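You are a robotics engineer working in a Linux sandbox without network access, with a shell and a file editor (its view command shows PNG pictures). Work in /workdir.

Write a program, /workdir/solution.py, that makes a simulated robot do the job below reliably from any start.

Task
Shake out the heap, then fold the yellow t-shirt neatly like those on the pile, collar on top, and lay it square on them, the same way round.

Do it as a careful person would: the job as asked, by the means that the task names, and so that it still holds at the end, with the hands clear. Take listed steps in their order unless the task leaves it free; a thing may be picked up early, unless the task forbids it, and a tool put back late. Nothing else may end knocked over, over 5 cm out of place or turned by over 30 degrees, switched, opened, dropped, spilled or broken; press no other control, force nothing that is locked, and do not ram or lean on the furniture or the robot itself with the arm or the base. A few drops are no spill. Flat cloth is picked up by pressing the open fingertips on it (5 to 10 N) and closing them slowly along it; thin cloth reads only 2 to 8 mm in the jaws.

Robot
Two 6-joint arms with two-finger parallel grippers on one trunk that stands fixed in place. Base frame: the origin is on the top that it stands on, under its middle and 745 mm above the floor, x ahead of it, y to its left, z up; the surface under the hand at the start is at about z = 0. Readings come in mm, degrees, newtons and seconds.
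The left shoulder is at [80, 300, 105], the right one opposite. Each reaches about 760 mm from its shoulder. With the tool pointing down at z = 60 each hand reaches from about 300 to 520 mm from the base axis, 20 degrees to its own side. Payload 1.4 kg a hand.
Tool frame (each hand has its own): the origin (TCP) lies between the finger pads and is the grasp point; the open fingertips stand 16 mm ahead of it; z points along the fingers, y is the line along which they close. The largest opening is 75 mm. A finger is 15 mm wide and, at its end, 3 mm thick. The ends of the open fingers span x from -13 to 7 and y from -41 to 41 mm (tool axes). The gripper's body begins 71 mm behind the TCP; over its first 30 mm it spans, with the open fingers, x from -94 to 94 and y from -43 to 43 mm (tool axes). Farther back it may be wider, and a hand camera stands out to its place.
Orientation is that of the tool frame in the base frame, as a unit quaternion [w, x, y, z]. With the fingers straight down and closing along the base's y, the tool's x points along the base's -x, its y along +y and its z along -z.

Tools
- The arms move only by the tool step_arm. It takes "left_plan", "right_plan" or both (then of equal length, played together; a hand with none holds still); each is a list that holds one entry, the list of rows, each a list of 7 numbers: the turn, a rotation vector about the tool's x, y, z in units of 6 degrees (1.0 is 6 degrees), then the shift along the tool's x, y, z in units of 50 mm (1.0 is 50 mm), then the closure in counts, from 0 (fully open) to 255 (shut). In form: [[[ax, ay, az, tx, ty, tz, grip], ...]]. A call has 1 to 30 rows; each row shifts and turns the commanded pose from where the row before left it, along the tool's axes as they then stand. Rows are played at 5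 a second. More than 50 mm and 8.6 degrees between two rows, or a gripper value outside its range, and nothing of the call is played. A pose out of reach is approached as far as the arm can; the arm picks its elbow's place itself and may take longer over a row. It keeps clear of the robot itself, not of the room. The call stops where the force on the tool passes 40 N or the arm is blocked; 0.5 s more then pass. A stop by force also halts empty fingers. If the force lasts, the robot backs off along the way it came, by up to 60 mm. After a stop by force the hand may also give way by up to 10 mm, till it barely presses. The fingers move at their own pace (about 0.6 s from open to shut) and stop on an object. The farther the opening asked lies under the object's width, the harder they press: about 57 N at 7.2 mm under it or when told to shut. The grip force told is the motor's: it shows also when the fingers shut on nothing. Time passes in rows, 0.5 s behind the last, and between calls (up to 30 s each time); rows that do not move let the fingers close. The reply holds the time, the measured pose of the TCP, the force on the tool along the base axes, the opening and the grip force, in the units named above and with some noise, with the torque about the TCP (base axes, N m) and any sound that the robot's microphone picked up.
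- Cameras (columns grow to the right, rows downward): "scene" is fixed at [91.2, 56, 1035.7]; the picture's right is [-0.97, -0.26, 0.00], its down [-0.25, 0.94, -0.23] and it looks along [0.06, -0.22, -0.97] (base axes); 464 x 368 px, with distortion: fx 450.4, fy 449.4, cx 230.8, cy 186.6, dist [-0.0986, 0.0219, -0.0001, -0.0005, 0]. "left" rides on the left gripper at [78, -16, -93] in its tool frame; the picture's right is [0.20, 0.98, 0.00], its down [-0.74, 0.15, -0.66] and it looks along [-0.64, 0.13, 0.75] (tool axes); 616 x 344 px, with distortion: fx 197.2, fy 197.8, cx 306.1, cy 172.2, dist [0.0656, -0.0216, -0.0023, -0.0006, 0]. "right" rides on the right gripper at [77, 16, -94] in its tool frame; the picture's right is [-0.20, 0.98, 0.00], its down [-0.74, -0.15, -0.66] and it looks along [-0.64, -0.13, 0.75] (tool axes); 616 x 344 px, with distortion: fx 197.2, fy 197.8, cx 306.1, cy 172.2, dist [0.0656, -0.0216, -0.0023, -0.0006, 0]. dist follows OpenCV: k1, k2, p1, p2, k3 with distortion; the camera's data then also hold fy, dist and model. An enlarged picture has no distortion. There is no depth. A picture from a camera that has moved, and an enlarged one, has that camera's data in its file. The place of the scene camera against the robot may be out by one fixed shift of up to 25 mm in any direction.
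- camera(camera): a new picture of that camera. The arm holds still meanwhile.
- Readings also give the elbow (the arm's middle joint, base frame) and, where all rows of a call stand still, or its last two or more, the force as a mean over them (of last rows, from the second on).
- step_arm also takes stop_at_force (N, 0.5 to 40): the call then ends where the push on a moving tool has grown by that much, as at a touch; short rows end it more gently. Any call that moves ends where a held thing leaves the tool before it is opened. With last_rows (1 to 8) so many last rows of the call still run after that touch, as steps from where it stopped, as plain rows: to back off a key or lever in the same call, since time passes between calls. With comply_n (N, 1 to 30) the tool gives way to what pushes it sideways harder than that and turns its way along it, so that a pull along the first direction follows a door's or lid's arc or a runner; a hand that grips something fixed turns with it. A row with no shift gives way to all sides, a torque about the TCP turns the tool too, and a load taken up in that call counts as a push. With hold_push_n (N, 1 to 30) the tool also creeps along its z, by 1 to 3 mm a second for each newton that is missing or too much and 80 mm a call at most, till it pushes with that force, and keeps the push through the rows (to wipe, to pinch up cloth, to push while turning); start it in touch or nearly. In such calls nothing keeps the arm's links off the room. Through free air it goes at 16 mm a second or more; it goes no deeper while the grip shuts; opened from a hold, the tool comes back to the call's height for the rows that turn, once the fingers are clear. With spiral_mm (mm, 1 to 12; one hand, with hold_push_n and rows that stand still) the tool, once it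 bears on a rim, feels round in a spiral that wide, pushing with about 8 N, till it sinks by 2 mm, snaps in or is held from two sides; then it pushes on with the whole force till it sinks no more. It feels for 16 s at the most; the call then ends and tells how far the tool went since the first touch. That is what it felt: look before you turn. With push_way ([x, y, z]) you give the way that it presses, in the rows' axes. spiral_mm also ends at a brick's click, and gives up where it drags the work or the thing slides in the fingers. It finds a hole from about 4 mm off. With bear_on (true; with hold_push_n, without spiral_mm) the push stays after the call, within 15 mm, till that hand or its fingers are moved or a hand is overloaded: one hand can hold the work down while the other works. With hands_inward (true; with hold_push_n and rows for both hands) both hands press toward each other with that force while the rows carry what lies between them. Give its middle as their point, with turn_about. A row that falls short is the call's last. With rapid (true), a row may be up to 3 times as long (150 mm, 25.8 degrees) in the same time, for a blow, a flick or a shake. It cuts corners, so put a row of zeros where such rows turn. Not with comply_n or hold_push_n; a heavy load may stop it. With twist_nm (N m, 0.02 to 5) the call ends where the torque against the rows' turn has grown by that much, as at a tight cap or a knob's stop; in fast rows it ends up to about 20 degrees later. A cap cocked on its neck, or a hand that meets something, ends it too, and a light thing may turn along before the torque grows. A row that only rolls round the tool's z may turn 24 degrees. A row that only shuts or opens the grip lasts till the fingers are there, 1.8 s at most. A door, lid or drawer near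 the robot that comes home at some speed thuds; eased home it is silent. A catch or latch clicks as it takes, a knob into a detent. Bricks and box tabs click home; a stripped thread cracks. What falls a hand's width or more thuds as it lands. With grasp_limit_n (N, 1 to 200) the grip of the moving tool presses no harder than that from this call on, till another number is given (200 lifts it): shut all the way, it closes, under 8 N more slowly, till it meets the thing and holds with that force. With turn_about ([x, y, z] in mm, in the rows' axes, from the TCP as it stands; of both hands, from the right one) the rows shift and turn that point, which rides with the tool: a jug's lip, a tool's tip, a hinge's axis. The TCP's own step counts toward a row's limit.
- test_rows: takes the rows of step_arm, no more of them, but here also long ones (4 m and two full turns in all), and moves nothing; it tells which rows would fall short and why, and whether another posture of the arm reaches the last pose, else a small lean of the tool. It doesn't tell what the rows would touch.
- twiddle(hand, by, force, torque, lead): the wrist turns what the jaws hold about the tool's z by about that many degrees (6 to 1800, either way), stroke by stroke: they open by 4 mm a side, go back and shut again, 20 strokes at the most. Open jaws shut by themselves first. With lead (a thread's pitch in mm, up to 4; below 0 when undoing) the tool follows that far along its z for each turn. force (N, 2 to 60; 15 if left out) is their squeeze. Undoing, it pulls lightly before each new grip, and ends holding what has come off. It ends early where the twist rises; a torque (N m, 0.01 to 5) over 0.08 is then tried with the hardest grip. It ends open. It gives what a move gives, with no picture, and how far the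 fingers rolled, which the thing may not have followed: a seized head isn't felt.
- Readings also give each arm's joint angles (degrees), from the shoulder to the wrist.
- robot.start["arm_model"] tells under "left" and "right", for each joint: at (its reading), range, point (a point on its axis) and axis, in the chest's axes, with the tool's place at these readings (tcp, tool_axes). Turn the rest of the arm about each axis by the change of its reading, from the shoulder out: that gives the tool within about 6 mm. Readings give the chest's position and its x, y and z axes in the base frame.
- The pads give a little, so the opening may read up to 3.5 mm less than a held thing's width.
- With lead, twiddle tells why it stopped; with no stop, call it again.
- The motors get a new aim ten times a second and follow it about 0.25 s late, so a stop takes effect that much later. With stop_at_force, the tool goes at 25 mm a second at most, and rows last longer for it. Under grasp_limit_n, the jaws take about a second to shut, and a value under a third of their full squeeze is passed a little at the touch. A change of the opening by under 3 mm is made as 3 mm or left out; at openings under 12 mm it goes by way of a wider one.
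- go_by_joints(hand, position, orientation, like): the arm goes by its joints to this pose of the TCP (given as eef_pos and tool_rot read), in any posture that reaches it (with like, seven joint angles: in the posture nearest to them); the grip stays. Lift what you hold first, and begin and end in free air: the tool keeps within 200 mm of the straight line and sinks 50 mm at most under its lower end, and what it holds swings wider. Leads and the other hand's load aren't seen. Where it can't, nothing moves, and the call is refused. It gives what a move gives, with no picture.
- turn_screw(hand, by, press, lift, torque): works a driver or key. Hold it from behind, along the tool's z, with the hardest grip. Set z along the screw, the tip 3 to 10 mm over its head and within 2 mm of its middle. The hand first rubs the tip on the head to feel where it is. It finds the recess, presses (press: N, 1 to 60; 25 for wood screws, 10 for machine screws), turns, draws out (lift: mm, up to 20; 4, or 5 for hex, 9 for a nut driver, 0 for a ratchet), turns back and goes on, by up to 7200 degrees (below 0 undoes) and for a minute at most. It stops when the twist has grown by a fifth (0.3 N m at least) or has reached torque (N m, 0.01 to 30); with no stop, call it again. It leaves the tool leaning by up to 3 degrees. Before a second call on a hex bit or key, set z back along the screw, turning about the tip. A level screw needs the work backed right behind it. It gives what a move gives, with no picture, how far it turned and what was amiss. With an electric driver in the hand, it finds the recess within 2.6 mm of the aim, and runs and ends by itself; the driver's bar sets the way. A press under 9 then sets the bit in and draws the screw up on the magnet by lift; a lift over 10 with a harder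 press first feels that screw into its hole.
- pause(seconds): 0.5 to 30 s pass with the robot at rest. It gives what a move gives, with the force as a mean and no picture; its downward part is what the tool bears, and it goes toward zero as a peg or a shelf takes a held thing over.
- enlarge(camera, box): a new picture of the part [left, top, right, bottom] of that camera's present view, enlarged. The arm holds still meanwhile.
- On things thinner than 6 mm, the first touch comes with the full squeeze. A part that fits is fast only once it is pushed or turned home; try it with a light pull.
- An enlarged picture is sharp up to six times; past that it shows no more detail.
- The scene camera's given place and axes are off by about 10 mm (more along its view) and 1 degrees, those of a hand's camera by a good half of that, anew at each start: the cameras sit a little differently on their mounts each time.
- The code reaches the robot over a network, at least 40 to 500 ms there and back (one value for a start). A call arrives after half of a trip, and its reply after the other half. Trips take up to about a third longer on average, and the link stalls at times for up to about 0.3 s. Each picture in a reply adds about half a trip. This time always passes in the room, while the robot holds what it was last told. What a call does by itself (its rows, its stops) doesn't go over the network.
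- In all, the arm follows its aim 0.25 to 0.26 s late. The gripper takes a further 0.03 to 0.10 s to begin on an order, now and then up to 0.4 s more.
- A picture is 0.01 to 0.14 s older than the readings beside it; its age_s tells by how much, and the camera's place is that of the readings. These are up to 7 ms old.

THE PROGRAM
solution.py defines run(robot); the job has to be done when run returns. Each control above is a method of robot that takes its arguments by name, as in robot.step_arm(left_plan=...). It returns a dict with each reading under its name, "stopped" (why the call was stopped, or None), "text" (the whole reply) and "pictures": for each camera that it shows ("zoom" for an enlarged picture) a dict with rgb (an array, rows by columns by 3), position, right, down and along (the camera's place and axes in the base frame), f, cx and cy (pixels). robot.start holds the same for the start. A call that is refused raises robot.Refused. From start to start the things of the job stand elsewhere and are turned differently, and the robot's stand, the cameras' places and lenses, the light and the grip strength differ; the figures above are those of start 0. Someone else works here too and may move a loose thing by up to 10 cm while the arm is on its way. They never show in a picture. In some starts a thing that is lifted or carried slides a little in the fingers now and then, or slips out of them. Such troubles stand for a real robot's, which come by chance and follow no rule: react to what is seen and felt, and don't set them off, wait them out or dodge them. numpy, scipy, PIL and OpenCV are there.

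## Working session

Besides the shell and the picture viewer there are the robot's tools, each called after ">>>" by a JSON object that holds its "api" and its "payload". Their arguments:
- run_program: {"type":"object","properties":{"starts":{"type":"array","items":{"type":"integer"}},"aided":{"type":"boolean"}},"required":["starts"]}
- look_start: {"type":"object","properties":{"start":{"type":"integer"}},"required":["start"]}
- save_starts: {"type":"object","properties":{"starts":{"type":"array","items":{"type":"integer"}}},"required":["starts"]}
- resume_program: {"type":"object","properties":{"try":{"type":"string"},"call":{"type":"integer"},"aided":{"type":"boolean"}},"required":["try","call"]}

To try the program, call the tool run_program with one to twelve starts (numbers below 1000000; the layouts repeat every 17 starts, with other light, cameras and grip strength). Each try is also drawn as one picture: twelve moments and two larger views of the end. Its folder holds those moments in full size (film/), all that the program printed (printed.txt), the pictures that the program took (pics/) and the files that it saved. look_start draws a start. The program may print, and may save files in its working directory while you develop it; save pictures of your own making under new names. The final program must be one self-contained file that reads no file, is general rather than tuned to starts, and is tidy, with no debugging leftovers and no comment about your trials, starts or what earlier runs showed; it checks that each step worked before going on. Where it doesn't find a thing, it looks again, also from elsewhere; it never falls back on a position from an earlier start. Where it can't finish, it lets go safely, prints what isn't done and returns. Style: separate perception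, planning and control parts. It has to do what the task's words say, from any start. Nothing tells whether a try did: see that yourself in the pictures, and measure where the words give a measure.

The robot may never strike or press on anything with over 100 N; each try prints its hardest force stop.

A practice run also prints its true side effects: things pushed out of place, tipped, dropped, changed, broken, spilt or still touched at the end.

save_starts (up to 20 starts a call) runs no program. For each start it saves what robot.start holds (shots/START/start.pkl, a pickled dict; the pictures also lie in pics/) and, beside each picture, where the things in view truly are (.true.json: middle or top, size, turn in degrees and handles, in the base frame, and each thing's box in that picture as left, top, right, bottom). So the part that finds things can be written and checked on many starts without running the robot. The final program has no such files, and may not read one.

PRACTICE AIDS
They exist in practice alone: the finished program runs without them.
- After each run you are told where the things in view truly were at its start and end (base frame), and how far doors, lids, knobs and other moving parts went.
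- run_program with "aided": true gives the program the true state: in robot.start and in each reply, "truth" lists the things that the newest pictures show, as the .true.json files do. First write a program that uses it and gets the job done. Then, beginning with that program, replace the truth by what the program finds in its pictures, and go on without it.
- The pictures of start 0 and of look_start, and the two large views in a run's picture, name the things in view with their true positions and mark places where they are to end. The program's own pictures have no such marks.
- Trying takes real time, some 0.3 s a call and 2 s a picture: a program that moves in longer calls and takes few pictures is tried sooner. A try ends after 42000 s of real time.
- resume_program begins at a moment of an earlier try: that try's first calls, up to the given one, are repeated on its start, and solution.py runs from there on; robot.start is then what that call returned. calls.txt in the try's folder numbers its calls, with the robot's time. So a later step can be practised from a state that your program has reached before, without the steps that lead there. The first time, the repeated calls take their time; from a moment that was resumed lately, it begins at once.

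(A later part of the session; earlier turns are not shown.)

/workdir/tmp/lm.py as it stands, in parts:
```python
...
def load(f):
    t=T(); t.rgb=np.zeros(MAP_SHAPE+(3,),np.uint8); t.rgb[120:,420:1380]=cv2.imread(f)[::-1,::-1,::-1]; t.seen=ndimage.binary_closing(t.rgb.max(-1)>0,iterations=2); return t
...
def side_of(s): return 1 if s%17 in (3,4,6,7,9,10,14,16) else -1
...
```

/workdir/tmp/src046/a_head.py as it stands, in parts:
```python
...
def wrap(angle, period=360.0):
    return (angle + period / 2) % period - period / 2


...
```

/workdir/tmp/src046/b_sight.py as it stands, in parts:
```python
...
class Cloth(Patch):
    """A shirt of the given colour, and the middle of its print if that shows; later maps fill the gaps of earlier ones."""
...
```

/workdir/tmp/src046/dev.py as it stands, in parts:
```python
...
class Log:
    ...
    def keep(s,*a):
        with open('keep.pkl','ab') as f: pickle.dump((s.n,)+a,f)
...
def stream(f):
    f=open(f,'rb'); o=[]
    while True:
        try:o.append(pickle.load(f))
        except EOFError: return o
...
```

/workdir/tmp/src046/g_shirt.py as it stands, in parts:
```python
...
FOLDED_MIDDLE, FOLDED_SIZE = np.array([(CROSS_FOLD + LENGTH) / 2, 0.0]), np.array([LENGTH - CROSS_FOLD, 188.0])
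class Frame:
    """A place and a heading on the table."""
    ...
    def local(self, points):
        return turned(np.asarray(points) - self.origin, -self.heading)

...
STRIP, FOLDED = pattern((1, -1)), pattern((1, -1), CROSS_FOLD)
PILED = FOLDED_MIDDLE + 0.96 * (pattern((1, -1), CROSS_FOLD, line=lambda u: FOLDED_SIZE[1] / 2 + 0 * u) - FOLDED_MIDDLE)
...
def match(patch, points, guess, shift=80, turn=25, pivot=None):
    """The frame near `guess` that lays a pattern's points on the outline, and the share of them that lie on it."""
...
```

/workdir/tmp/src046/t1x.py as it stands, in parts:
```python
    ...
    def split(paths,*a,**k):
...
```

```bash
cd /workdir/src; cat e_arms.py; sed -n 400,640p i_plans.py
```

```text
from c_reach import *
# =============================================================================
# Control: the arms
# =============================================================================


class Arms:
    """Keeps the commanded poses of both hands and plays planned paths."""

    def __init__(self, robot):
        self.robot = robot
        self.cell = Cell()
        self.reading = robot.start
        self.aim = {hand: self.read(hand) for hand in SIDE}
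        self.now = {hand: self.true_pose(hand, self.aim[hand], 0.0) for hand in SIDE}
        self.opening = {hand: OPEN for hand in SIDE}
        self.way_back, self.adrift = {}, set(SIDE)

    def read(self, hand):
        """The TCP and the tool's axes as the motors tell them."""
        return (np.array(self.reading[hand + "_eef_pos"]),
                Rotation.from_quat(self.reading[hand + "_tool_rot"], scalar_first=True).as_matrix())

    def true_pose(self, hand, tool, near_spin):
        return pose_from_axes(*offset_tool(hand, *tool, self.cell.offsets[hand]), near_spin)

    def measured(self, hand):
        return self.true_pose(hand, self.read(hand), self.now[hand][3])

    def set_offsets(self, offsets):
        self.cell.offsets = offsets
        self.now = {hand: self.true_pose(hand, self.aim[hand], self.now[hand][3]) for hand in SIDE}

    def gap(self, hand):
        return self.reading[hand + "_finger_gap"]

    def holds(self, hand):
        return self.opening[hand] == 0 and self.gap(hand) >= EMPTY_GAP

    def force(self, hand):
        return np.array(self.reading[hand + "_contact_force"])

    def move(self, keys, pace=70.0, firm=(), opening=None, turn_pace=20.0, **options):
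        """Moves the hands through their key poses, `pace` mm a row."""
        paths = self.cell.rows(self.now, keys, firm, pace, turn_pace)
        if paths is None:
            raise NoWay(f"no clear path for the {' and '.join(keys)} hand")
        self.play(paths, opening, **options)

    def play(self, paths, opening=None, **options):
        """Plays paths that begin at the present poses; `opening` gives a hand one opening, or one a row."""
        count = len(next(iter(paths.values()))) - 1
        gaps = {hand: np.broadcast_to((opening or {}).get(hand, self.opening[hand]), count) for hand in paths}
        done, restarts, holding = 0, 0, list(filter(self.holds, paths))
        while done < count:
            part = {hand: np.vstack([self.now[hand], path[done + 1:done + 25]]) for hand, path in paths.items()}
            played, trouble = self.send(part, {hand: gaps[hand][done:done + 24] for hand in paths}, options)
            done += played
            self.way_back = {hand: np.vstack([self.now[hand], path[max(done - 1, 0)::-1]]) for hand, path in paths.items()}
            if any(self.opening[hand] == 0 and not self.holds(hand) for hand in holding):
                raise Slipped("the shirt slipped from the fingers")
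            if trouble and "left the tool" in trouble and restarts < 5:
                restarts += 1
            elif trouble and "stop_at_force" in options:
                return
            elif trouble and "out of reach" in trouble and restarts < 5:
                restarts, done = restarts + 1, done + 1
            elif trouble:
                if "blocked" in trouble:
                    self.send({hand: path[:3] for hand, path in self.way_back.items()},
                              {hand: np.full(2, self.opening[hand]) for hand in paths}, {})
                raise (Bumped if "force" in trouble or "blocked" in trouble else Setback)(trouble)

    def send(self, paths, gaps, options):
        """One call of step_arm: gives the number of rows that were played in full, and what cut it short."""
        cuts = np.ceil(spacing(paths, 140.0, 18.0) * 0.8 + 1e-6)
        for path in paths.values():
            turns = Rotation.from_matrix(tool_axes(path))
            cuts = np.maximum.reduce([cuts, np.ceil(np.degrees((turns[:-1].inv() * turns[1:]).magnitude()) / 23.5),
                                      np.ceil(np.linalg.norm(np.diff(path[:, :3], axis=0), axis=1) / 140.0)])
        cuts = cuts[np.cumsum(cuts) <= 30]
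        ticks = np.interp(np.arange(cuts.sum() + 1), np.r_[0, np.cumsum(cuts)], np.arange(len(cuts) + 1))
        rows, aims = {}, {}
        for hand, path in paths.items():
            path = resample(path, ticks)
            points, axes = offset_tool(hand, path[:, :3], tool_axes(path), -self.cell.offsets[hand])
            points[0], axes[0] = self.aim[hand]
            aims[hand], turns = list(zip(points, axes)), Rotation.from_matrix(axes)
            rows[hand] = np.c_[(turns[:-1].inv() * turns[1:]).as_rotvec(degrees=True) / 6.0,
                               turns[:-1].inv().apply(np.diff(points, axis=0)) / 50.0,
                               np.round(255 * (1 - np.clip(gaps[hand][ticks[:-1].astype(int)] / OPEN, 0, 1)))]
        every = np.vstack(list(rows.values()))
        if np.linalg.norm(every[:, :3], axis=1).max() > 1.42 or np.linalg.norm(every[:, 3:6], axis=1).max() > 0.99:
            options = dict(options, rapid=True)
        self.reading = self.robot.step_arm(**{hand + "_plan": [part.tolist()] for hand, part in rows.items()}, **options)
        short = "; ".join(line for line in self.reading["text"].splitlines() if "out of reach" in line)
        trouble = self.reading["stopped"] or short
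        row = re.search(r"row (\d+)", trouble)
        last = min(int(row.group(1)), len(ticks) - 1) if row else len(ticks) - 1
        played = int(ticks[last - bool(trouble)])
        for hand, path in paths.items():
            self.aim[hand], self.now[hand] = aims[hand][last], resample(path, [ticks[last]])[0]
            self.opening[hand] = float(gaps[hand][min(played, len(cuts) - 1)])
        for hand in SIDE:
            if self.reading["stopped"] or hand + " hand" in short:
                self.aim[hand], self.now[hand] = self.read(hand), self.measured(hand)
                self.adrift.add(hand)
        return played, trouble

    def follow(self, legs, opening):
        """Plays paths through free air, where an aim that is only roughly known can be put right."""
        for paths in legs:
            self.play(paths, opening)
        for hand in sorted(self.adrift.intersection(set().union(*legs))):
            self.settle(hand)

    def grip(self, opening, **options):
        self.play({hand: np.tile(self.now[hand], (2, 1)) for hand in opening}, opening, **options)

    def settle(self, hand):
        """Sets the robot's aim to the one kept here. Rows are relative, so the two part at a stop and while the hand pushes."""
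        tcp, axes = self.aim[hand]
        try:
            self.reading = self.robot.go_by_joints(
                hand=hand, position=tcp.tolist(), orientation=Rotation.from_matrix(axes).as_quat(scalar_first=True).tolist(),
                like=self.reading[hand + "_joint angles"])
            self.adrift.discard(hand)
        except self.robot.Refused as refusal:
            self.robot.note('refused', refusal)  # DEV
            self.aim[hand] = (self.read(hand)[0], axes)
            self.now[hand] = self.true_pose(hand, self.aim[hand], self.now[hand][3])
            self.adrift.add(hand)
                y = max(y, side * self.aside()) if z > 295 else y
                stages.append(self.pair([ahead, side * y], z, side * lay.slant))
            paths = self.cell.rows(now, sequence(*shaking, *stages), (), [120] * len(shaking) + [25, 40, 35] + [lay.pace] * 3, 24)
            if paths:
                return paths
        raise Setback("no way to lay the shirt down")


def draping(cell, now, hands):
    """Paths that lower hanging cloth over the middle of the table; a single hand draws it out towards its own side."""
    ways = [[(x, None, z), (near, None, 40)] for near in (230, 300, 380) for x, z in ((480, 255), (410, 145))] + [[(430, None, 120)]]
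    if len(hands) == 1:
        ways = [[(400, 60, top), (360, -110, top), (340, 120, 130), (340, 250, 6)] for top in (300, 220, 150)] + ways
    for way in ways:
        keys = {hand: [holding(hand, np.array([x, now[hand][1] if y is None else y * SIDE[hand]]), z, now[hand][3],
                               SIDE[hand] != cell.open_side) for x, y, z in way] for hand in hands}
        paths = cell.rows(now, keys, (), 60, 20)
        if paths:
            return paths
    raise NoWay("no way to lay the shirt down")


def lifts(cell, now, grips, widest):
    """Ways to hold the cloth up by two grips, best first, as (grips, poses at the pinch, paths, hang)."""
    between = grips["left"].point - grips["right"].point
    middle, turn = grips["left"].point - between / 2, wrap(90 - bearing(between))
    options = []
    for found in pinches(cell, now, grips):
        ranked = []
        for cost, closed in found:
            spins = {hand: np.clip(closed[hand][3] + turn, -35 * side - 85, -35 * side + 85) for hand, side in SIDE.items()}
            ranked.append((cost + sum(((spins[hand] - closed[hand][3] - turn) / 60)**2 for hand in SIDE), closed, spins))
        options += sorted(ranked, key=lambda option: option[0])[:25:8]
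    for _, closed, spins in sorted(options, key=lambda option: option[0])[:8]:
        raised = {hand: p + 55 * UP for hand, p in closed.items()}
        for top, (x, z) in itertools.product(HANG_TOPS, ((480, 255), (410, 145))):
            hang = Hang(cell, max(np.linalg.norm(between) + (-15 if widest else 10), 180), spins, top)
            places = np.linspace([*middle, 55, -turn], [x, middle[1] / 2, z, -turn / 3], 2 + int(abs(turn) / 40))[1:]
            stages = [hang.pair(place[:2], *place[2:]) for place in places]
            paths = cell.rows(closed, sequence(raised, *stages, hang.aloft(535, 330), hang.aloft(*top, widest)), (), 85, 22)
            if paths:
                yield grips, closed, paths, hang


# =============================================================================
# Planning: poses for looking and for being seen
# =============================================================================

PILE_RADIUS = 150.0


def park_pose(hand):
    return pose([450.0, 310.0 * SIDE[hand]], 120.0, 0.0, 68.0)


def showing_pose(cell, hand, tip, lean_bearing, camera, other):
    """A pose that shows the fingertips to the camera past the gripper's body, or None."""
    heading = bearing(tip[:2] - foot(hand))
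    grid = np.array([(heading + spin, heading + way, size) for spin in range(-90, 91, 30) for way in range(-160, 161, 20)
                     for size in range(30, 81, 8)])
    poses = on_tips(np.c_[np.tile(tip, (len(grid), 1)), grid[:, 0], (grid[:, 2] * direction(grid[:, 1])).T])
    sight = np.einsum("nij,i->nj", tool_axes(poses), unit(camera - tip))
    clear = np.degrees(np.arccos(-sight[:, 2])) > np.where(sight[:, 0] < -0.2, 62, 50)
    lowest = (cell.obstacle(hand, poses)[0][:, 3:8, 2] - BALL_RADII[3:8]).min(1)
    fine = clear & (lowest > tip[2] + 25) & (cell.strain(hand, poses, other) < 0.5)
    fine &= cell.strain(hand, poses - 65 * UP, other) < 0.5
    cost = grid[:, 2] / 20 + abs(grid[:, 1] - heading - lean_bearing) / 50 + abs(grid[:, 0] - heading) / 120
    return poses[fine][cost[fine].argmin()] if fine.any() else None


def camera_angles(cell, hand, poses, points):
    """For each pose, the lines from the hand's camera to the points, and how far down and aside they lie in its view."""
    sights = points - cell.obstacle(hand, poses)[0][:, None, CAMERA_BALL]
    x, y, z = np.moveaxis(sights @ tool_axes(poses), -1, 0)
    return sights, np.degrees(np.arctan2(0.2 * SIDE[hand] * y - x, z)), np.degrees(np.arctan2(abs(y), np.hypot(x, z)))


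def viewing_poses(cell, hand, point, radius, other):
    """Poses in which the hand's camera has a circle in view beyond the fingertips, the steepest view first."""
    heading = bearing(point - foot(hand))
    grid = np.reshape(np.meshgrid(range(-150, 101, 50), range(-150, 151, 50), (170, 230, 290, 350), range(-90, 91, 45),
                                  range(0, 61, 15), range(-30, 31, 15)), (6, -1)).T
    poses = np.c_[point + turned(grid[:, :2], heading), grid[:, 2], heading + grid[:, 3], turned(grid[:, 4:], heading)]
    poses = poses[cell.strain(hand, poses, other) < 0.2]
    sights, down, aside = camera_angles(cell, hand, poses, at_height(point + radius * direction(np.arange(0, 360, 45)).T, PILE_TOP))
    beyond = np.maximum.reduce([2 * (2 - down), down - 42, aside - 44, 0 * down]).max(1)
    middle = sights.mean(1)
    return poses[np.argsort(np.hypot(*middle[:, :2].T) / -middle[:, 2] + beyond / 8)][:30:3]


def survey_poses(cell, hand, now, points, outward, count):
    """A tour of poses, as unlike as can be, from which the hand's camera looks down on a corner of the shirt's edge."""
    poses = np.random.default_rng(0).uniform([130, -220, 80, -105, -45, -45], [570, 360, 190, 105, 45, 45], (8000, 6))
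    poses[:, 1] *= SIDE[hand]
    poses[:, 3] += np.degrees(np.arctan2(*(poses[:, :2] - foot(hand)).T[::-1]))
    poses = poses[cell.strain(hand, poses, cell.obstacle(OTHER[hand], now[OTHER[hand]])) == 0]
    sights, down, aside = camera_angles(cell, hand, poses, points)
    shown = (down > 2) & (down < np.where(aside > 28, 75, 35)) & (aside < 52)
    shown &= np.linalg.norm(sights, axis=-1) < -2.2 * sights[..., 2]
    worth = np.linalg.eigvalsh(np.einsum("np,pi,pj->nij", shown, outward[:, :2], outward[:, :2])) @ [1.0, 0.1]
    poses = poses[np.argsort(-worth)[:np.clip((worth > 12).sum(), 60, 300)]]
    angles = joint_angles(hand, poses[:, :3], tool_axes(poses))[0]
    apart, chosen, tour = cdist(angles, angles), [0], [0]
    while len(chosen) < count:
        chosen.append(apart[chosen].min(0).argmax())
    while len(tour) < count:
        tour.append(min(set(chosen) - set(tour), key=apart[tour[-1]].item))
    return poses[tour]


# =============================================================================
# Planning: sliding the pile
# =============================================================================

BOARD, GYRATION = np.array([270.0, 220.0]), 115.0
STAND_OFF, PUSH_CANTS, PUSH_LENGTH, PUSH_LAG = 35.0, (21.0, 15.0, 9.0), 190.0, 8.0


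def pile_places(cloth, frame, first, pile):
    """Places beside the folded shirt to which the pile could be slid, best first; it is turned to spare the hands some turning."""
    side = np.sign(pile.place(FOLDED_MIDDLE)[1] - cloth.centre[1])
    square = pile.heading - wrap(pile.heading, 180)
    handy = square + np.clip(wrap(frame.heading + 180 - square) / 4 - 4, -20, 20) + swing(frame, first)[0]
    heading = pile.heading + np.clip(handy - pile.heading, -24, 24)
    corners = FOLDED_MIDDLE + BOARD / 2 * [[1, 1], [1, -1], [-1, 1], [-1, -1]]
    for turn, ahead, room in itertools.product((0, 15, -15), (0, 30, -30), (15, 50)):
        x = 400 + 15 * direction(heading)[0] + ahead
        breadth = abs(Frame([x, 0], heading + turn, FOLDED_MIDDLE).place(corners)[:, 1]).max()
        yield Frame([x, side * ((cloth.outline[:, 1] * side).max() + breadth + room)], heading + turn, FOLDED_MIDDLE)


def clearing(cloth, pile, side):
    """Moves to choose from that draw a shirt off the pile, which stands on that side; none if it lies clear of the board."""
    points = np.argwhere(cloth.inside[::15, ::15] > 14) * 15 + MAP_ORIGIN
    beyond = (abs(pile.local(points) - FOLDED_MIDDLE) - BOARD / 2).max(1)
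    if not (beyond < 10).any():
        return []
    on_top = sorted(points[beyond < -45], key=lambda point: -side * point[1])[:24:6]
    beside = points[beyond > 45][np.argsort(beyond[beyond > 45])][:24:6]
    grips = [Grip(point, (0, side), slack=(-90, 90), z=z) for part, z in ((on_top, PILE_TOP + 6), (beside, 0.0)) for point in part]
    y = np.clip(pile.place(FOLDED_MIDDLE)[1] - side * 400, -220, 220)
    return [[fold_over(grip, np.array([340, y]), 40.0)] for grip in grips]


def slide_corner(start, goal):
    """Where the pile's middle turns on its way round the front of the arm's foot."""
    ends = [frame.place(FOLDED_MIDDLE) for frame in (start, goal)]
    outer = max(ends, key=lambda point: abs(point[1]))
    return np.array([np.clip(290.0, outer[0], max(ends[0][0], ends[1][0])), outer[1]])


def gliding(cell, hand, tips, spins, cants):
    """Poses that take the fingertips through these points, one pose a row, in the easiest of several ways.

    Each way has its own list of spins, one for each point, and its own cant.
    """
    options = []
    for way, cant in zip(spins, cants):
        found = [cell.choices(hand, tip, spin, cants=[cant]) for tip, spin in zip(tips, way)]
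        if all(len(poses) for poses, _ in found):
            options.append((sum(costs[0] for _, costs in found), np.array([poses[0, 0] for poses, _ in found])))
    if not options:
        raise NoWay("no way to slide the pile")
    keys = min(options, key=lambda option: option[0])[1]
    rows = np.r_[0, np.cumsum(spacing({hand: keys}, 15.0, 5.0) + 1e-6)]
    ticks = np.r_[0.0, 0.08, 0.16, 0.28, 0.5, np.linspace(min(1, rows[-1]), rows[-1], 1 + int(rows[-1]))]
    return resample(keys, np.interp(ticks, rows, range(len(keys))))


def dragging(cell, hand, start, goal):
    """Poses that press on the pile's middle and take it from one frame to another."""
    first, corner, last = start.place(FOLDED_MIDDLE), slide_corner(start, goal), goal.place(FOLDED_MIDDLE)
    travel = np.r_[0, np.cumsum(np.linalg.norm(np.diff([first, corner, last], axis=0), axis=1) + 1e-6)]
    shares = np.linspace(0, 1, 2 + int(travel[-1] / 45))
    points = resample(np.array([first, corner, last]), np.interp(shares * travel[-1], travel, range(3)))
    spins = bearing(points.mean(0) - foot(hand)) + np.c_[-60:61:30] + (shares - 0.5) * wrap(goal.heading - start.heading)
    return gliding(cell, hand, at_height(points, PILE_TOP), spins, np.zeros(5))


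def heading_after(heading, lever, shift):
    """The board's heading once a fingertip at that lever from its middle has pushed it by `shift`."""
    for _ in range(12):
        heading += np.degrees(turned(lever, heading + 90) @ shift / 12 / (GYRATION**2 + lever @ lever))
    return heading


def passes_foot(start, goal):
    """Whether the board keeps off the plate of the arm's foot on the straight way between two frames."""
    first, last = start.place(FOLDED_MIDDLE), goal.place(FOLDED_MIDDLE)
    corners = [(96.0, y * np.sign(last[1])) for y in (200, 300, 400)]
    frames = [Frame(first + share * (last - first), start.heading + share * wrap(goal.heading - start.heading))
              for share in np.linspace(0, 0.9, 19)]
    room = [(abs(frame.local(corners)) - BOARD / 2).max(1).min() for frame in frames]
    return min(room) > min(22, room[0] - 2)


def waypoint(pile, home):
    """The frame to which the pile is pushed next: its home, or a place ahead of that on the way round the arm's foot.

    The board is turned so that the edge which is pushed faces about where it goes. A push sideways is aimed a little
    nearer than home, since it veers ahead, and the hands cannot push the board back from there.
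    """
    here, there = pile.place(FOLDED_MIDDLE), home.place(FOLDED_MIDDLE)
    if abs(here[1]) > abs(there[1]) - 40 or passes_foot(pile, home):
        slant = wrap(bearing(there - here) - home.heading, 90)
        turn = np.sign(slant) * np.clip(abs(slant) - 12, 0, 10)
        return Frame(there - [18 * abs(unit(there - here)[1]), 0], home.heading + turn, FOLDED_MIDDLE)
    places = there + np.c_[30:260:10] * [1, 0]
    goals = [Frame(place, home.heading + np.clip(wrap(bearing(place - here) - 90 - home.heading, 180), -17, 17), FOLDED_MIDDLE)
             for place in places]
    return next((goal for goal in goals if passes_foot(pile, goal)), goals[-1])


def push_strokes(pile, target):
    """Pushes on the board's edge towards a frame, best first, as the fingertips' points and headings, and the frame reached."""
    way = pile.local(target.place(FOLDED_MIDDLE)) - FOLDED_MIDDLE
    nearest = 90 * round(bearing(way) / 90)
    for side, slant in itertools.product((nearest, nearest + 90 * np.sign(bearing(way) - nearest)), (25, 10)):
        inward, course = direction(side), direction(np.clip(bearing(way), side - slant, side + slant))
        length = way @ course / max(np.ceil(way @ course / PUSH_LENGTH), 1)
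        if unit(way) @ course < 0.65:
            continue
        middle, turn = pile.place(FOLDED_MIDDLE + length * course), np.clip(wrap(target.heading - pile.heading), -length / 9, length / 9)
        goal, edge = Frame(middle, pile.heading + turn, FOLDED_MIDDLE), abs(BOARD @ direction(side + 90)) / 2 - 32
        contacts = FOLDED_MIDDLE - inward * BOARD / 2 + np.c_[-edge:edge:5] * direction(side + 90)
        ends = [heading_after(pile.heading, contact - FOLDED_MIDDLE, goal.place(contact) - pile.place(contact)) for contact in contacts]
        errors = abs(np.array(ends) - goal.heading)
        for k in np.argsort(errors)[:(errors < errors.min() + 14).sum():3]:
            end = Frame(middle, ends[k], FOLDED_MIDDLE)
            stroke = np.linspace(pile.place(contacts[k]), end.place(contacts[k] + PUSH_LAG * inward), 4)
            yield (np.vstack([pile.place(contacts[k] - STAND_OFF * inward), stroke]),
                   side + np.r_[pile.heading, np.linspace(pile.heading, end.heading, 4)], end)


def pushes(cell, hands, strokes):
    """The pushes that a hand can make with its fingertips ahead of its body, as (hand, poses, direction, frame reached)."""
    for (points, headings, end), cant, hand in itertools.product(strokes, PUSH_CANTS, hands):
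        arm = bearing(points.mean(0) - foot(hand))
        spins = [headings - headings[2] + arm + wrap(headings[2] + quarter - arm) for quarter in (-90, 90)]
        with contextlib.suppress(NoWay):
            yield hand, gliding(cell, hand, at_height(points, 0.0), spins, (cant, -cant)), direction(headings[-1]), end
```

```bash
cd /workdir/runs; ls -d 040* ; ls 040_start187 | grep -E 'way|p5'; python - <<'E'
import pickle
f=open('/workdir/runs/046_start246/keep.pkl','rb')
while True:
    try: k=pickle.load(f); print(k[0],k[1],type(k[-1]))
    except EOFError: break
E
sed -n 1,189p ../src/f_station.py
```

```text
040_start187
040_start188
040_start189
040_start190
040_start191
040_start192
040_start193
040_start194
040_start196
040_start197
040_start199
040_start203
map_274_p5.png
map_278_p5.png
map_282_p5.png
map_286_p5.png
probe_5_way0_left.jpg
probe_5_way0_right.jpg
probe_5_way1_left.jpg
probe_5_way1_right.jpg
probe_5_way2_left.jpg
probe_5_way2_right.jpg
118 state <class 'numpy.ndarray'>
197 state <class 'numpy.ndarray'>
327 view <class 'dict'>
365 view <class 'dict'>
from d_calib import *
from e_arms import *
from i_plans import *
# =============================================================================
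# Control: looking and calibrating
# =============================================================================

GLANCES = ((380, 320, 90, 40), (360, 310, 105, 45), (380, 280, 45, 20))
SPOTS = ((385, 250, None), (370, 250, -90), (460, 240, 0), (470, 180, None), (430, 110, 80), (480, -40, -40),
         (320, -130, 30), (270, 30, -20), (380, 20, -90))


class Station:
    """The robot's senses and its basic moves."""

    def __init__(self, robot):
        self.robot = robot
        self.arms = Arms(robot)
        self.cell = self.arms.cell
        self.calibration = Calibration(View(robot.start["pictures"]["scene"]))

    def travel(self, targets, height=130.0, opening=None):
        """Brings empty hands to new poses over the top of what lies on the table."""
        for more in (0.0, 60.0):
            legs = self.cell.route(self.arms.now, targets, height + more)
            if legs is None:
                break
            with contextlib.suppress(Bumped):
                return self.arms.follow(legs, opening)
        raise NoWay(f"no clear path for the {' and '.join(targets)} hand")

    def rise(self, hands, height=60.0):
        """Moves the hands straight up, or down if the height is below 0, as far as there is room."""
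        for share in (1.0, 0.6, 0.3):
            with contextlib.suppress(NoWay):
                return self.arms.move({hand: [self.arms.now[hand] + share * height * UP] for hand in hands}, pace=20.0)

    def park(self, hands=tuple(SIDE)):
        away = {hand: park_pose(hand) for hand in hands if abs(self.arms.now[hand] - park_pose(hand)).max() > 25}
        if away:
            self.travel(away)

    def stand_clear(self, hand):
        """Takes both hands away from the pile while it stands before this one."""
        self.travel({hand: pose([300, 480 * SIDE[hand]], 170, 40 * SIDE[hand], 20), OTHER[hand]: park_pose(OTHER[hand])}, 170)

    def withdraw(self):
        self.travel({hand: park_pose(hand) + 100 * (side == self.cell.open_side) * UP for hand, side in SIDE.items()}, 170,
                    dict.fromkeys(SIDE, OPEN))

    def other_arm(self, hand):
        return self.cell.obstacle(OTHER[hand], self.arms.now[OTHER[hand]])

    def picture(self, camera):
        return self.robot.camera(camera=camera)["pictures"][camera]

    def scene(self):
        return self.calibration.scene_view(self.picture("scene"))

    def zoom(self, scene, middle, scale):
        half = scene.size / scale / 2
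        middle = np.clip(middle, half, scene.size - half)
        box = [int(round(v)) for v in (*(middle - half), *(middle + half))]
        return self.calibration.scene_view(self.robot.enlarge(camera="scene", box=box)["pictures"]["zoom"])

    def hand_view(self, hand):
        return self.calibration.hand_view(self.picture(hand), hand, self.arms.read(hand), self.arms.gap(hand))

    def view_from_above(self, hand, point, radius=PILE_RADIUS):
        for target in viewing_poses(self.cell, hand, point, radius, self.other_arm(hand)):
            with contextlib.suppress(NoWay):
                self.travel({hand: target}, 190, {hand: SHUT})
                return self.hand_view(hand)
        raise NoWay("the hand's camera cannot get over what it should see")

    def scene_map(self, colour, z, scale=3.2):
        """The level z, from the scene picture and enlarged tiles of the shirt of that colour."""
        scene = self.scene()
        pixels = scene.pixels(at_height(Cloth([TableMap([scene], z)], colour).outline, z))
        low, high = np.maximum(pixels.min(0) - 6, 0), np.minimum(pixels.max(0) + 6, scene.size)
        counts = np.ceil((high - low) / (scene.size / scale - 3)).astype(int)
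        tiles = [self.zoom(scene, low + (high - low) * (np.array(tile) + 0.5) / counts, scale) for tile in np.ndindex(*counts)]
        return TableMap([scene, *tiles], z)

    def look(self, z=4.0):
        """The yellow shirt on the table; a hand's camera shows what the scene camera's view cuts off."""
        self.park()
        maps = [self.scene_map(yellow, z)]
        cloth = Cloth(maps)
        for _ in range(2):
            cut = cloth.outline[largest_patch(~lookup(cloth.seen, cloth.outline))]
            if len(cut) < 25:
                break
            point = cut.mean(0) + 30 * unit(cut.mean(0) - cloth.centre)
            hand = "left" if point[1] + 100 * self.cell.open_side > 0 else "right"
            with contextlib.suppress(NoWay):
                maps.append(TableMap([self.view_from_above(hand, point, 70.0)], z))
                cloth = Cloth(maps)
                self.park()
        return cloth

    def look_at_pile(self, hand, place, colour, z):
        """The top shirt of the pile near a place; that hand's camera shows what the scene camera cannot."""
        maps, rim = [], place + PILE_RADIUS * direction(np.arange(0, 360, 30)).T
        if abs(place[1]) < 380:
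            with contextlib.suppress(Setback):
                self.stand_clear(hand)
                maps.append(self.scene_map(colour, z))
        if not maps or not lookup(maps[0].seen, rim).all():
            maps.append(TableMap([self.view_from_above(hand, place)], z))
        return Cloth(maps, colour)

    def spot_pile(self):
        """Glances to both sides with the hand cameras; gives the hand on the pile's side and about where the pile is."""
        for x, y, spin, way in GLANCES:
            self.travel({hand: np.array([x, y * side, 150, spin * side, *(60 * direction(way * side))])
                         for hand, side in SIDE.items()})
            found = {hand: patch_in(View(self.picture(hand)), pink, PILE_TOP + 20) for hand in SIDE}
            self.robot.note('spotted', found)  # DEV
            hand = max(found, key=lambda hand: found[hand][0])
            if found[hand][0] > 3000:
                way = found[hand][1] - foot(hand)
                return hand, foot(hand) + np.clip(np.linalg.norm(way), 300, 400) * unit(way)
        raise Setback("the pile is nowhere to be seen")

    def touch_table(self, hand):
        """Lowers the shut fingers until they meet the table."""
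        above = self.arms.now[hand] - (tips_of(self.arms.now[hand])[2] - 34) * UP
        if self.arms.now[hand][2] > above[2] + 10:
            self.arms.move({hand: [above]}, pace=20.0, firm=[0])
        self.arms.play({hand: above - np.linspace(0, tips_of(above)[2] + 16, 12)[:, None] * UP}, stop_at_force=6)
        tcp, axes = self.arms.read(hand)
        if self.arms.reading["stopped"] and tcp[2] + FINGERTIP * axes[2, 2] < 30:
            self.calibration.add_touch(hand, (tcp, axes))

    def sight_fingertips(self, hand, scene):
        tool, tip = self.arms.read(hand), tips_of(self.arms.now[hand])
        if scene.shows(tip, 4):
            zoom = self.zoom(scene, scene.pixels(tip), 4.5)
            pixel = find_fingertips(zoom, *tool)
            if pixel is not None:
                self.calibration.add_sighting(hand, tool, zoom.rays(pixel)[0])

    def calibrate(self, pile):
        """Shows the fingertips to the scene camera and touches the table with them, clear of shirt and pile."""
        self.park()
        scene = self.scene()
        cloth = Cloth([TableMap([scene])])
        for hand, side in SIDE.items():
            for x, y, way in SPOTS:
                spot = np.array([x, y * side])
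                bare = lookup(cloth.inside, spot) < -85
                tip = np.array([*spot, (36.0 if way is None else 70.0) if bare else 150.0])
                if way is None:
                    target = on_tips(pose(spot, tip[2], bearing(spot - foot(hand)), 6.0)) if bare else None
                else:
                    target = showing_pose(self.cell, hand, tip, way * side, scene.position, self.other_arm(hand))
                if target is None:
                    continue
                balls = self.cell.obstacle(hand, target)[0]
                over = np.maximum(lookup(cloth.inside, balls) + 30, PILE_RADIUS - np.linalg.norm(balls[:, :2] - pile, axis=1))
                if bare and ((balls[:, 2] - BALL_RADII < 100) & (over + BALL_RADII > 0))[:-1].any():
                    bare, target = False, target + (150.0 - tip[2]) * UP
                with contextlib.suppress(Setback):
                    self.travel({hand: target}, opening={hand: SHUT})
                    if way is not None:
                        self.sight_fingertips(hand, scene)
                    if bare:
                        self.touch_table(hand)
            self.park([hand])
        self.calibration.fit()
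        self.arms.set_offsets(self.calibration.offsets)

    def survey(self, cloth, frame, count):
        """Betters the calibration by looking at the shirt's flat edge with the hands' cameras."""
        points, outward = flat_edge(cloth, frame)
        if len(points) < 25:
            return
        shots = {hand: [] for hand in SIDE}
        for hand in SIDE:
            for target in survey_poses(self.cell, hand, self.arms.now, points, outward, count):
                with contextlib.suppress(NoWay):
                    self.travel({hand: target}, 90, {hand: OPEN})
                    shots[hand].append((self.arms.read(hand), self.picture(hand)))
            self.park([hand])
        self.calibration.add_survey(shots, points, outward)
        self.arms.set_offsets(self.calibration.offsets)
        self.robot.keep('state', self.cell.offsets, self.calibration.values)  # DEV
        self.robot.note('survey', [len(e) for e in self.calibration.evidence.values()], self.calibration.values * Calibration.SPREAD)  # DEV
```

```bash
cd /workdir/tmp; python - <<'E'
import cv2,numpy as np,os
rows=[]
for s in (187,188,189,191):
    d=f'/workdir/runs/040_start{s}'
    r=[]
    for n in ('way0_left','way0_right','way1_left','way1_right'):
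        f=f'{d}/probe_5_{n}.jpg'
        im=cv2.imread(f) if os.path.exists(f) else np.zeros((344,616,3),np.uint8)
        im=cv2.resize(im,None,fx=.75,fy=.75); cv2.putText(im,f'{s} {n}',(3,13),0,.5,(0,0,255),1); r.append(im)
    rows.append(np.hstack(r))
cv2.imwrite('a.png',np.vstack(rows))
E
```

```text
(no output)
```

View /workdir/tmp/a.png

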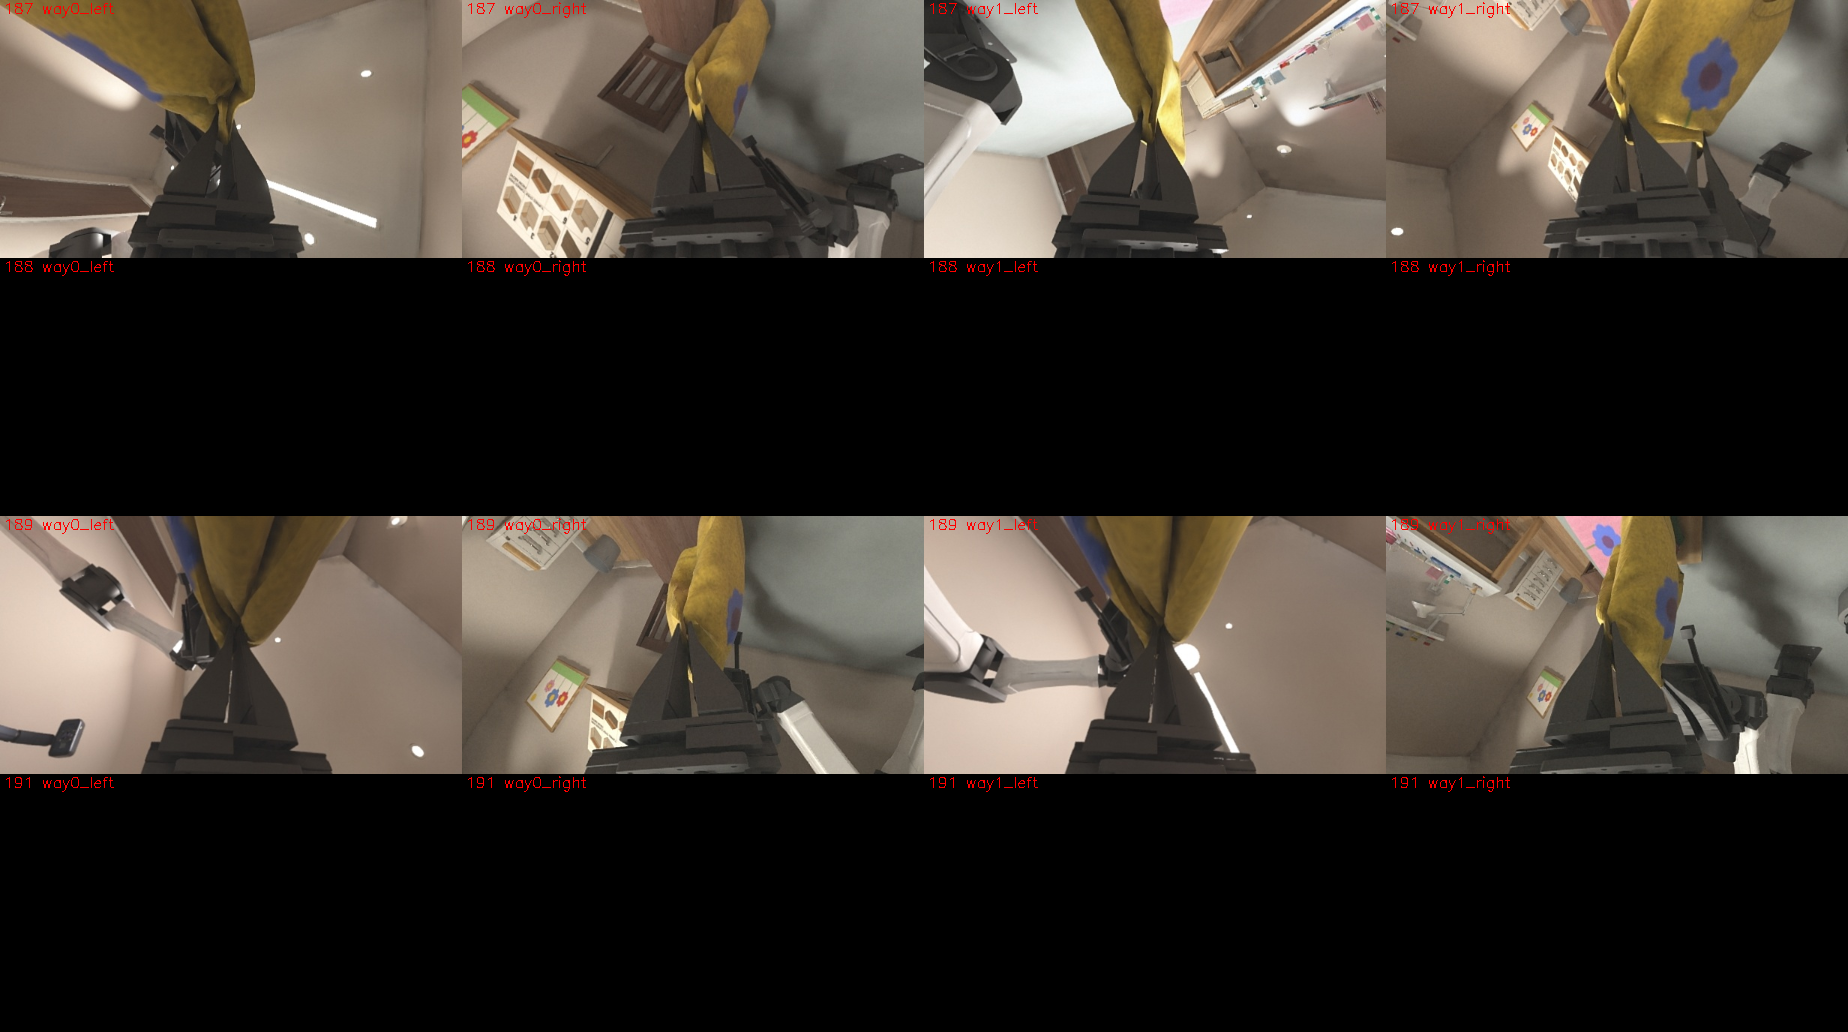

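```bash
cd /workdir/tmp; cat > w1.py <<'E'
# w1.py RUNS : hem corners (u,v,z) in strip, packet (mirrored v) and on the pile
from lm import *
import glob
def frame_of(line,shape):
    a,b=shape-shape.mean(0),line-line.mean(0); ang=np.degrees(np.arctan2((a[:,0]*b[:,1]-a[:,1]*b[:,0]).sum(),(a*b).sum())); return Frame(line.mean(0),ang,shape.mean(0))
out=[]
for run in sys.argv[1].split(','):
  for d in sorted(glob.glob(f'/workdir/runs/{run}_start*'),key=lambda d:(side_of(int(d.split('start')[1])),d)):
    s=int(d.split('start')[1]); M=stream(d+'/maps.pkl'); k=[i for i,m in enumerate(M) if m[0][8:-4]=='top']
    if not k: continue
    M=M[:k[0]+1]; last=lambda *n:[m for m in M if m[0][8:-4] in n][-1]
    Y=lambda m:(lambda y:np.array(y['own_corners']+[y['neck']]))([t for t in m[3] if 'yellow' in t['name']][0])
    h,tp,st=last('half'),last('top'),last('side','tuck'); c=Cloth([load(d+'/'+h[0])])
    Fh=max((match(c,FOLDED,Frame(c.centre,a,FOLDED_MIDDLE),20,20) for a in (0,-90)),key=lambda r:r[1]*(abs(wrap(r[0].heading+(90 if side_of(s)>0 else 0)))<30))[0]; Fp=frame_of(tp[2][1],PILED)
    f=lambda F,P,m:np.c_[F.local(P[:,:2])*[1,m],P[:,2]].round().astype(int)
    S,P,T=f(Fh,Y(st),-1),f(Fh,Y(h),-1),f(Fp,Y(tp),1)
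    w=lambda A:' '.join(f'{a[0]:4d}{a[1]:5d}{a[2]:3d} |' for a in A[:2])
    print(run,s,'RL'[side_of(s)>0],'strip',w(S),'packet',w(P),'top',w(T),'neck',T[4,:2],'apart',S[0,1]-S[1,1],P[0,1]-P[1,1],T[0,1]-T[1,1])
    out.append((run,s,side_of(s),S,P,T))
pickle.dump(out,open('w1.pkl','wb'))
E
python w1.py 042,044,045,046; grep -A12 "peek\|way0" ../runs/040_start189/log.txt | head -5; grep TRUE ../runs/040_start189/log.txt | tail -22 | cut -c1-20,60-260 | head -14
```

```text
042 204 R strip   32   64  9 |    8   57 10 | packet  364    0 22 |  399  -21 22 | top  369   39 58 |  394  -13 56 | neck [435  32] apart 7 21 52
042 205 R strip   21   -2  5 |   20    2 21 | packet  394   44  7 |  423  -13  4 | top  385   74 52 |  397  -18 51 | neck [429  12] apart -4 57 92
042 209 R strip   22  -28 13 |   20  -22 25 | packet  411   25  4 |  415  -36  6 | top  403   64 57 |  400  -24 60 | neck [409  31] apart -6 61 88
042 212 R strip   28   -8  9 |    8   -5 12 | packet  392   -1 11 |  418   -7  6 | top  381   58 51 |  418  -20 56 | neck [428  23] apart -3 6 78
042 207 L strip    3   29 17 |   20    0 16 | packet  389   17  4 |  384  -39 15 | top  410   63 61 |  380  -38 62 | neck [404  -6] apart 29 56 101
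042 208 L strip    6  -11  6 |   -1  -18 17 | packet  380    3 30 |  390  -18 14 | top  406   69 58 |  381  -40 59 | neck [408  -1] apart 7 21 109
042 210 L strip    2  -12 18 |   13  -31 15 | packet  424   33 31 |  416  -21  6 | top  429   37 53 |  408  -73 57 | neck [426 -19] apart 19 54 110
042 211 L strip   16    1 14 |   17  -28 14 | packet  403   21 25 |  425  -36 21 | top  414   48 54 |  401  -70 58 | neck [437 -20] apart 29 57 118
042 213 L strip   -1  -13 10 |   16  -25 16 | packet  389   -4  6 |  379  -53 15 | top  414   45 51 |  384  -65 51 | neck [426 -42] apart 12 49 110
042 218 L strip    3   -4  8 |    6  -31 13 | packet  381   18 26 |  407  -31 10 | top  416   36 59 |  386  -48 63 | neck [409 -30] apart 27 49 84
044 221 R strip   27   15 17 |   19   11 13 | packet  398    7 16 |  413  -19  5 | top  394    6 54 |  378  -49 54 | neck [422 -16] apart 4 26 55
044 222 R strip   24  -19  6 |   18   -3 25 | packet  405   10 22 |  412  -12  3 | top  382    1 51 |  374  -49 56 | neck [430 -38] apart -16 22 50
044 223 R strip   -3   21  7 |   -5   31 15 | packet  390   -8 21 |  409   -6 14 | top  386   20 54 |  364  -40 51 | neck [413 -16] apart -10 -2 60
044 226 R strip   18    7 17 |   21   -8 18 | packet  395    0  7 |  432  -49  5 | top  391   24 56 |  369  -95 43 | neck [409 -18] apart 15 49 119
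044 229 R strip   13  -16 10 |   12   -2 17 | packet  391   -4  9 |  418  -13 13 | top  389   22 58 |  404  -34 51 | neck [406   9] apart -14 9 56
044 232 R strip   45   21  6 |   28    6  8 | packet  386   -7 15 |  422    8  9 | top  365   -7 59 |  384  -47 55 | neck [416 -22] apart 15 -15 40
044 224 L strip    6   20 14 |    1    0 13 | packet  379    4 13 |  403  -16 14 | top  398   88 65 |  378  -18 60 | neck [407  -4] apart 20 20 106
044 225 L strip    7   15 10 |   11   15 28 | packet  375   10 12 |  375  -23 12 | top  401   96 58 |  387  -33 57 | neck [404  18] apart 0 33 129
044 227 L strip   19   17 10 |   31    7 18 | packet  397    2 17 |  392   -6 12 | top  412   61 57 |  378  -49 66 | neck [411  -7] apart 10 8 110
044 228 L strip   10  -27 11 |    6  -43 19 | packet  396   -1  7 |  406  -40 12 | top  414   45 51 |  400  -74 57 | neck [427   0] apart 16 39 119
044 230 L strip    1    0 14 |    0  -13 16 | packet  403   -6  6 |  418  -49  5 | top  404   23 58 |  394  -30 64 | neck [414  10] apart 13 43 53
044 231 L strip   14  -22 12 |    9  -40 22 | packet  383   -3 31 |  408  -57 16 | top  429   73 57 |  398 -105 63 | neck [424 -26] apart 18 54 178
045 233 R strip   20   18  8 |   24    7 14 | packet  424   23 21 |  431    0  7 | top  393   39 51 |  379 -107 46 | neck [419 -12] apart 11 23 146
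045 234 R strip    3   -9 11 |   10  -12 17 | packet  423   31 11 |  418   14 11 | top  408   55 55 |  386  -23 52 | neck [428  -1] apart 3 17 78
045 236 R strip    4   33 10 |   15   38 23 | packet  417   -4  5 |  432  -20  8 | top  398  -17 57 |  377  -65 69 | neck [414 -24] apart -5 16 48
045 238 R strip   30  -20 10 |   37   -6 25 | packet  399    1 32 |  383   13 14 | top  393   36 52 |  373  -68 57 | neck [430 -11] apart -14 -12 104
045 239 R strip    6   52  7 |   10   61 19 | packet  402    2  9 |  401   -9  4 | top  402   37 53 |  387  -57 52 | neck [425  -7] apart -9 11 94
045 240 R strip  -48    5  6 |  -46   -3 20 | packet  401   -3  0 |  377  -19  2 | top  391   33 68 |  386  -62 52 | neck [438  -1] apart 8 16 95
045 235 L strip    6  -12  4 |    8  -21 15 | packet  395    4 11 |  387  -16 10 | top  414   51 62 |  396  -40 58 | neck [418 -31] apart 9 20 91
045 237 L strip    9    6  6 |   -9   -9 16 | packet  364    1 15 |  412  -20  5 | top  397   49 59 |  407  -35 57 | neck [423 -18] apart 15 21 84
045 241 L strip    2   12  7 |    3   10 16 | packet  372    6 24 |  385   -2 10 | top  406   32 58 |  385  -49 54 | neck [418  -3] apart 2 8 81
045 242 L strip   33   76 25 |   60   31 10 | packet  394   47 22 |  330   -1 19 | top  358  118 53 |  360  -20 56 | neck [414   9] apart 45 48 138
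045 244 L strip   14   21  6 |    5   17 19 | packet  394    9 19 |  403    4  3 | top  390    3 57 |  391  -37 61 | neck [420 -54] apart 4 5 40
045 245 L strip   11  -15 12 |   15  -42 15 | packet  413   10  9 |  420  -32  4 | top  417   23 54 |  411  -55 52 | neck [446 -23] apart 27 42 78
046 243 R strip   28   12  6 |   16    4 12 | packet  406   12 21 |  417    7  4 | top  399   53 51 |  382  -67 52 | neck [421   4] apart 8 5 120
046 246 R strip    7   -6  4 |    9   12 15 | packet  386  -14 16 |  392  -22 12 | top  377   26 53 |  403 -101 49 | neck [434  -1] apart -18 8 127
046 249 R strip   19   -3 21 |   19  -24 10 | packet  415   32  5 |  426    3 11 | top  393   39 54 |  400  -48 57 | neck [412 -14] apart 21 29 87
046 250 R strip   14    3  8 |   13   -5 16 | packet  417    3  6 |  430    0  3 | top  380   33 58 |  364  -62 55 | neck [405  -2] apart 8 3 95
046 251 R strip   35    8  8 |   19    0 14 | packet  388   18 11 |  420   14  4 | top  399   23 53 |  396  -19 54 | neck [429 -24] apart 8 4 42
046 253 R strip   15   20 24 |    7   13 15 | packet  410   40 17 |  416  -19  4 | top  390   25 51 |  353  -11 62 | neck [427 -20] apart 7 59 36
046 255 R strip   39  -26  7 |   13  -23 17 | packet  404    1  6 |  418   -7  4 | top  404   20 57 |  409  -73 57 | neck [420  -9] apart -3 8 93
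046 247 L strip   10   -1 10 |    2  -32 20 | packet  364    9 21 |  405  -45  8 | top  408   58 55 |  408  -67 58 | neck [420  14] apart 31 54 125
046 248 L strip   -3   -8 14 |   18  -18 14 | packet  393    8 10 |  381    8 18 | top  419   71 62 |  415  -28 58 | neck [433 -15] apart 10 0 99
046 252 L strip   10   21 22 |   15  -19 21 | packet  406   29 16 |  392  -31 17 | top  400   88 58 |  412  -75 55 | neck [421   4] apart 40 60 163
046 254 L strip    9    5  9 |    6  -12 29 | packet  391    7  9 |  403  -20  6 | top  410   56 54 |  417  -86 55 | neck [422 -10] apart 17 27 142
046 258 L strip    5    4  9 |    1  -26 16 | packet  395    9 15 |  407  -33 16 | top  406   71 57 |  405  -86 62 | neck [412 -20] apart 30 42 157
318 camera real=289578, 45], [297, -200, 51], [277, -273, 76], [286, -246, 57]] neck=[237, -236, 10] open=0.15 top=185.0
320 camera real=294585, 69], [348, -198, 54], [352, -285, 79], [342, -248, 71]] neck=[281, -240, 51] open=0.23 top=111.0
321 camera real=29495, 69], [348, -198, 54], [352, -285, 79], [342, -248, 71]] neck=[281, -240, 51] open=0.23 top=110.0
322 camera real=295385, 69], [348, -198, 54], [352, -285, 79], [342, -248, 71]] neck=[281, -240, 51] open=0.23 top=110.0
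324 camera real=298784, 67], [348, -198, 54], [350, -285, 78], [341, -248, 69]] neck=[281, -240, 51] open=0.25 top=105.0
325 camera real=29904, 67], [348, -198, 54], [350, -285, 78], [341, -248, 69]] neck=[281, -240, 51] open=0.25 top=105.0
328 camera real=301884, 67], [348, -198, 54], [350, -286, 78], [342, -248, 69]] neck=[281, -240, 51] open=0.25 top=104.0
329 enlarge real=301, 308] TRUE own=[[307, -284, 67], [348, -198, 54], [350, -286, 78], [342, -248, 69]] neck=[281, -240, 51] open=0.25 top=104.0
330 enlarge real=302, 368] TRUE own=[[307, -284, 67], [348, -198, 54], [350, -286, 78], [342, -248, 69]] neck=[281, -240, 51] open=0.25 top=104.0
332 camera real=302284, 67], [348, -198, 54], [350, -286, 78], [342, -248, 69]] neck=[281, -240, 51] open=0.25 top=104.0
335 camera real=302584, 67], [348, -198, 54], [350, -286, 78], [342, -248, 69]] neck=[281, -240, 51] open=0.25 top=104.0
336 enlarge real=302, 308] TRUE own=[[307, -284, 67], [348, -198, 54], [350, -286, 78], [342, -248, 69]] neck=[281, -240, 51] open=0.25 top=104.0
337 enlarge real=302, 368] TRUE own=[[307, -284, 67], [348, -198, 54], [350, -286, 78], [342, -248, 69]] neck=[281, -240, 51] open=0.25 top=104.0
346 camera real=309497, 67], [332, -325, 54], [310, -411, 78], [312, -372, 69]] neck=[255, -349, 51] open=0.26 top=103.0
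```

```bash
cd /workdir/tmp; python w1.py 035,036,037,038,040 2>&1 | cut -c1-10,44-200; sed -n 1,40p ../src/g_shirt.py
```

```text
Traceback 
  File "/wodule>
    h,tp,sside','tuck'); c=Cloth([load(d+'/'+h[0])])
          
  File "/wambda>
    M=M[:kn M if m[0][8:-4] in n][-1]
          ~~~~~~~~~~~~~~~~~~~~~~~^^^^
IndexError
from b_sight import *
# =============================================================================
# Perception: the shirt's shape
# =============================================================================
# Points of a shirt are (u, v): u runs from the hem to the collar, v across from the middle.

LENGTH, HALF_WIDTH = 437.0, 159.0
HALF_OUTLINE = np.array([(0, HALF_WIDTH), (257, HALF_WIDTH), (255, 201), (333, 243), (392, 139), (426, 61), (LENGTH, 50),
                         (426, 28), (423, 0)])
FLOWER, CUFF, EDGE_HEIGHT = np.array([290.0, 0.0]), np.array([300.0, 240.0]), 3.0
SIDE_FOLD, HEM_FOLD, CROSS_FOLD, PILE_TOP = 85.0, 72.0, 210.0, 50.0
FOLDED_MIDDLE, FOLDED_SIZE = np.array([(CROSS_FOLD + LENGTH) / 2, 0.0]), np.array([LENGTH - CROSS_FOLD, 188.0])


class Frame:
    """A place and a heading on the table."""

    def __init__(self, point, heading, local=(0.0, 0.0)):
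        self.origin, self.heading = point - turned(local, heading), float(heading)

    def place(self, points):
        return self.origin + turned(points, self.heading)

    def local(self, points):
        return turned(np.asarray(points) - self.origin, -self.heading)

    def way(self, local):
        return unit(turned(local, self.heading))


def fold_line(u):
    """The v of a side's fold: inside the pile's edge, and more so at the hem, since the cloth spreads when it is turned over."""
    return np.interp(u, [0, 280], [HEM_FOLD, SIDE_FOLD])


def pattern(sides=(), start=0.0, end=LENGTH, line=fold_line):
    """Points round a shirt whose `sides` (1, -1) are folded in, and of which u = `start` to `end` is left."""
    mask = np.zeros((500, 460), np.uint8)
    cv2.fillPoly(mask, [(np.vstack([HALF_OUTLINE, HALF_OUTLINE[::-1] * [1, -1]]) + [10, 250]).astype(np.int32)], 1)
    mask[:, :int(start) + 10] = mask[:, int(end) + 11:] = 0
```

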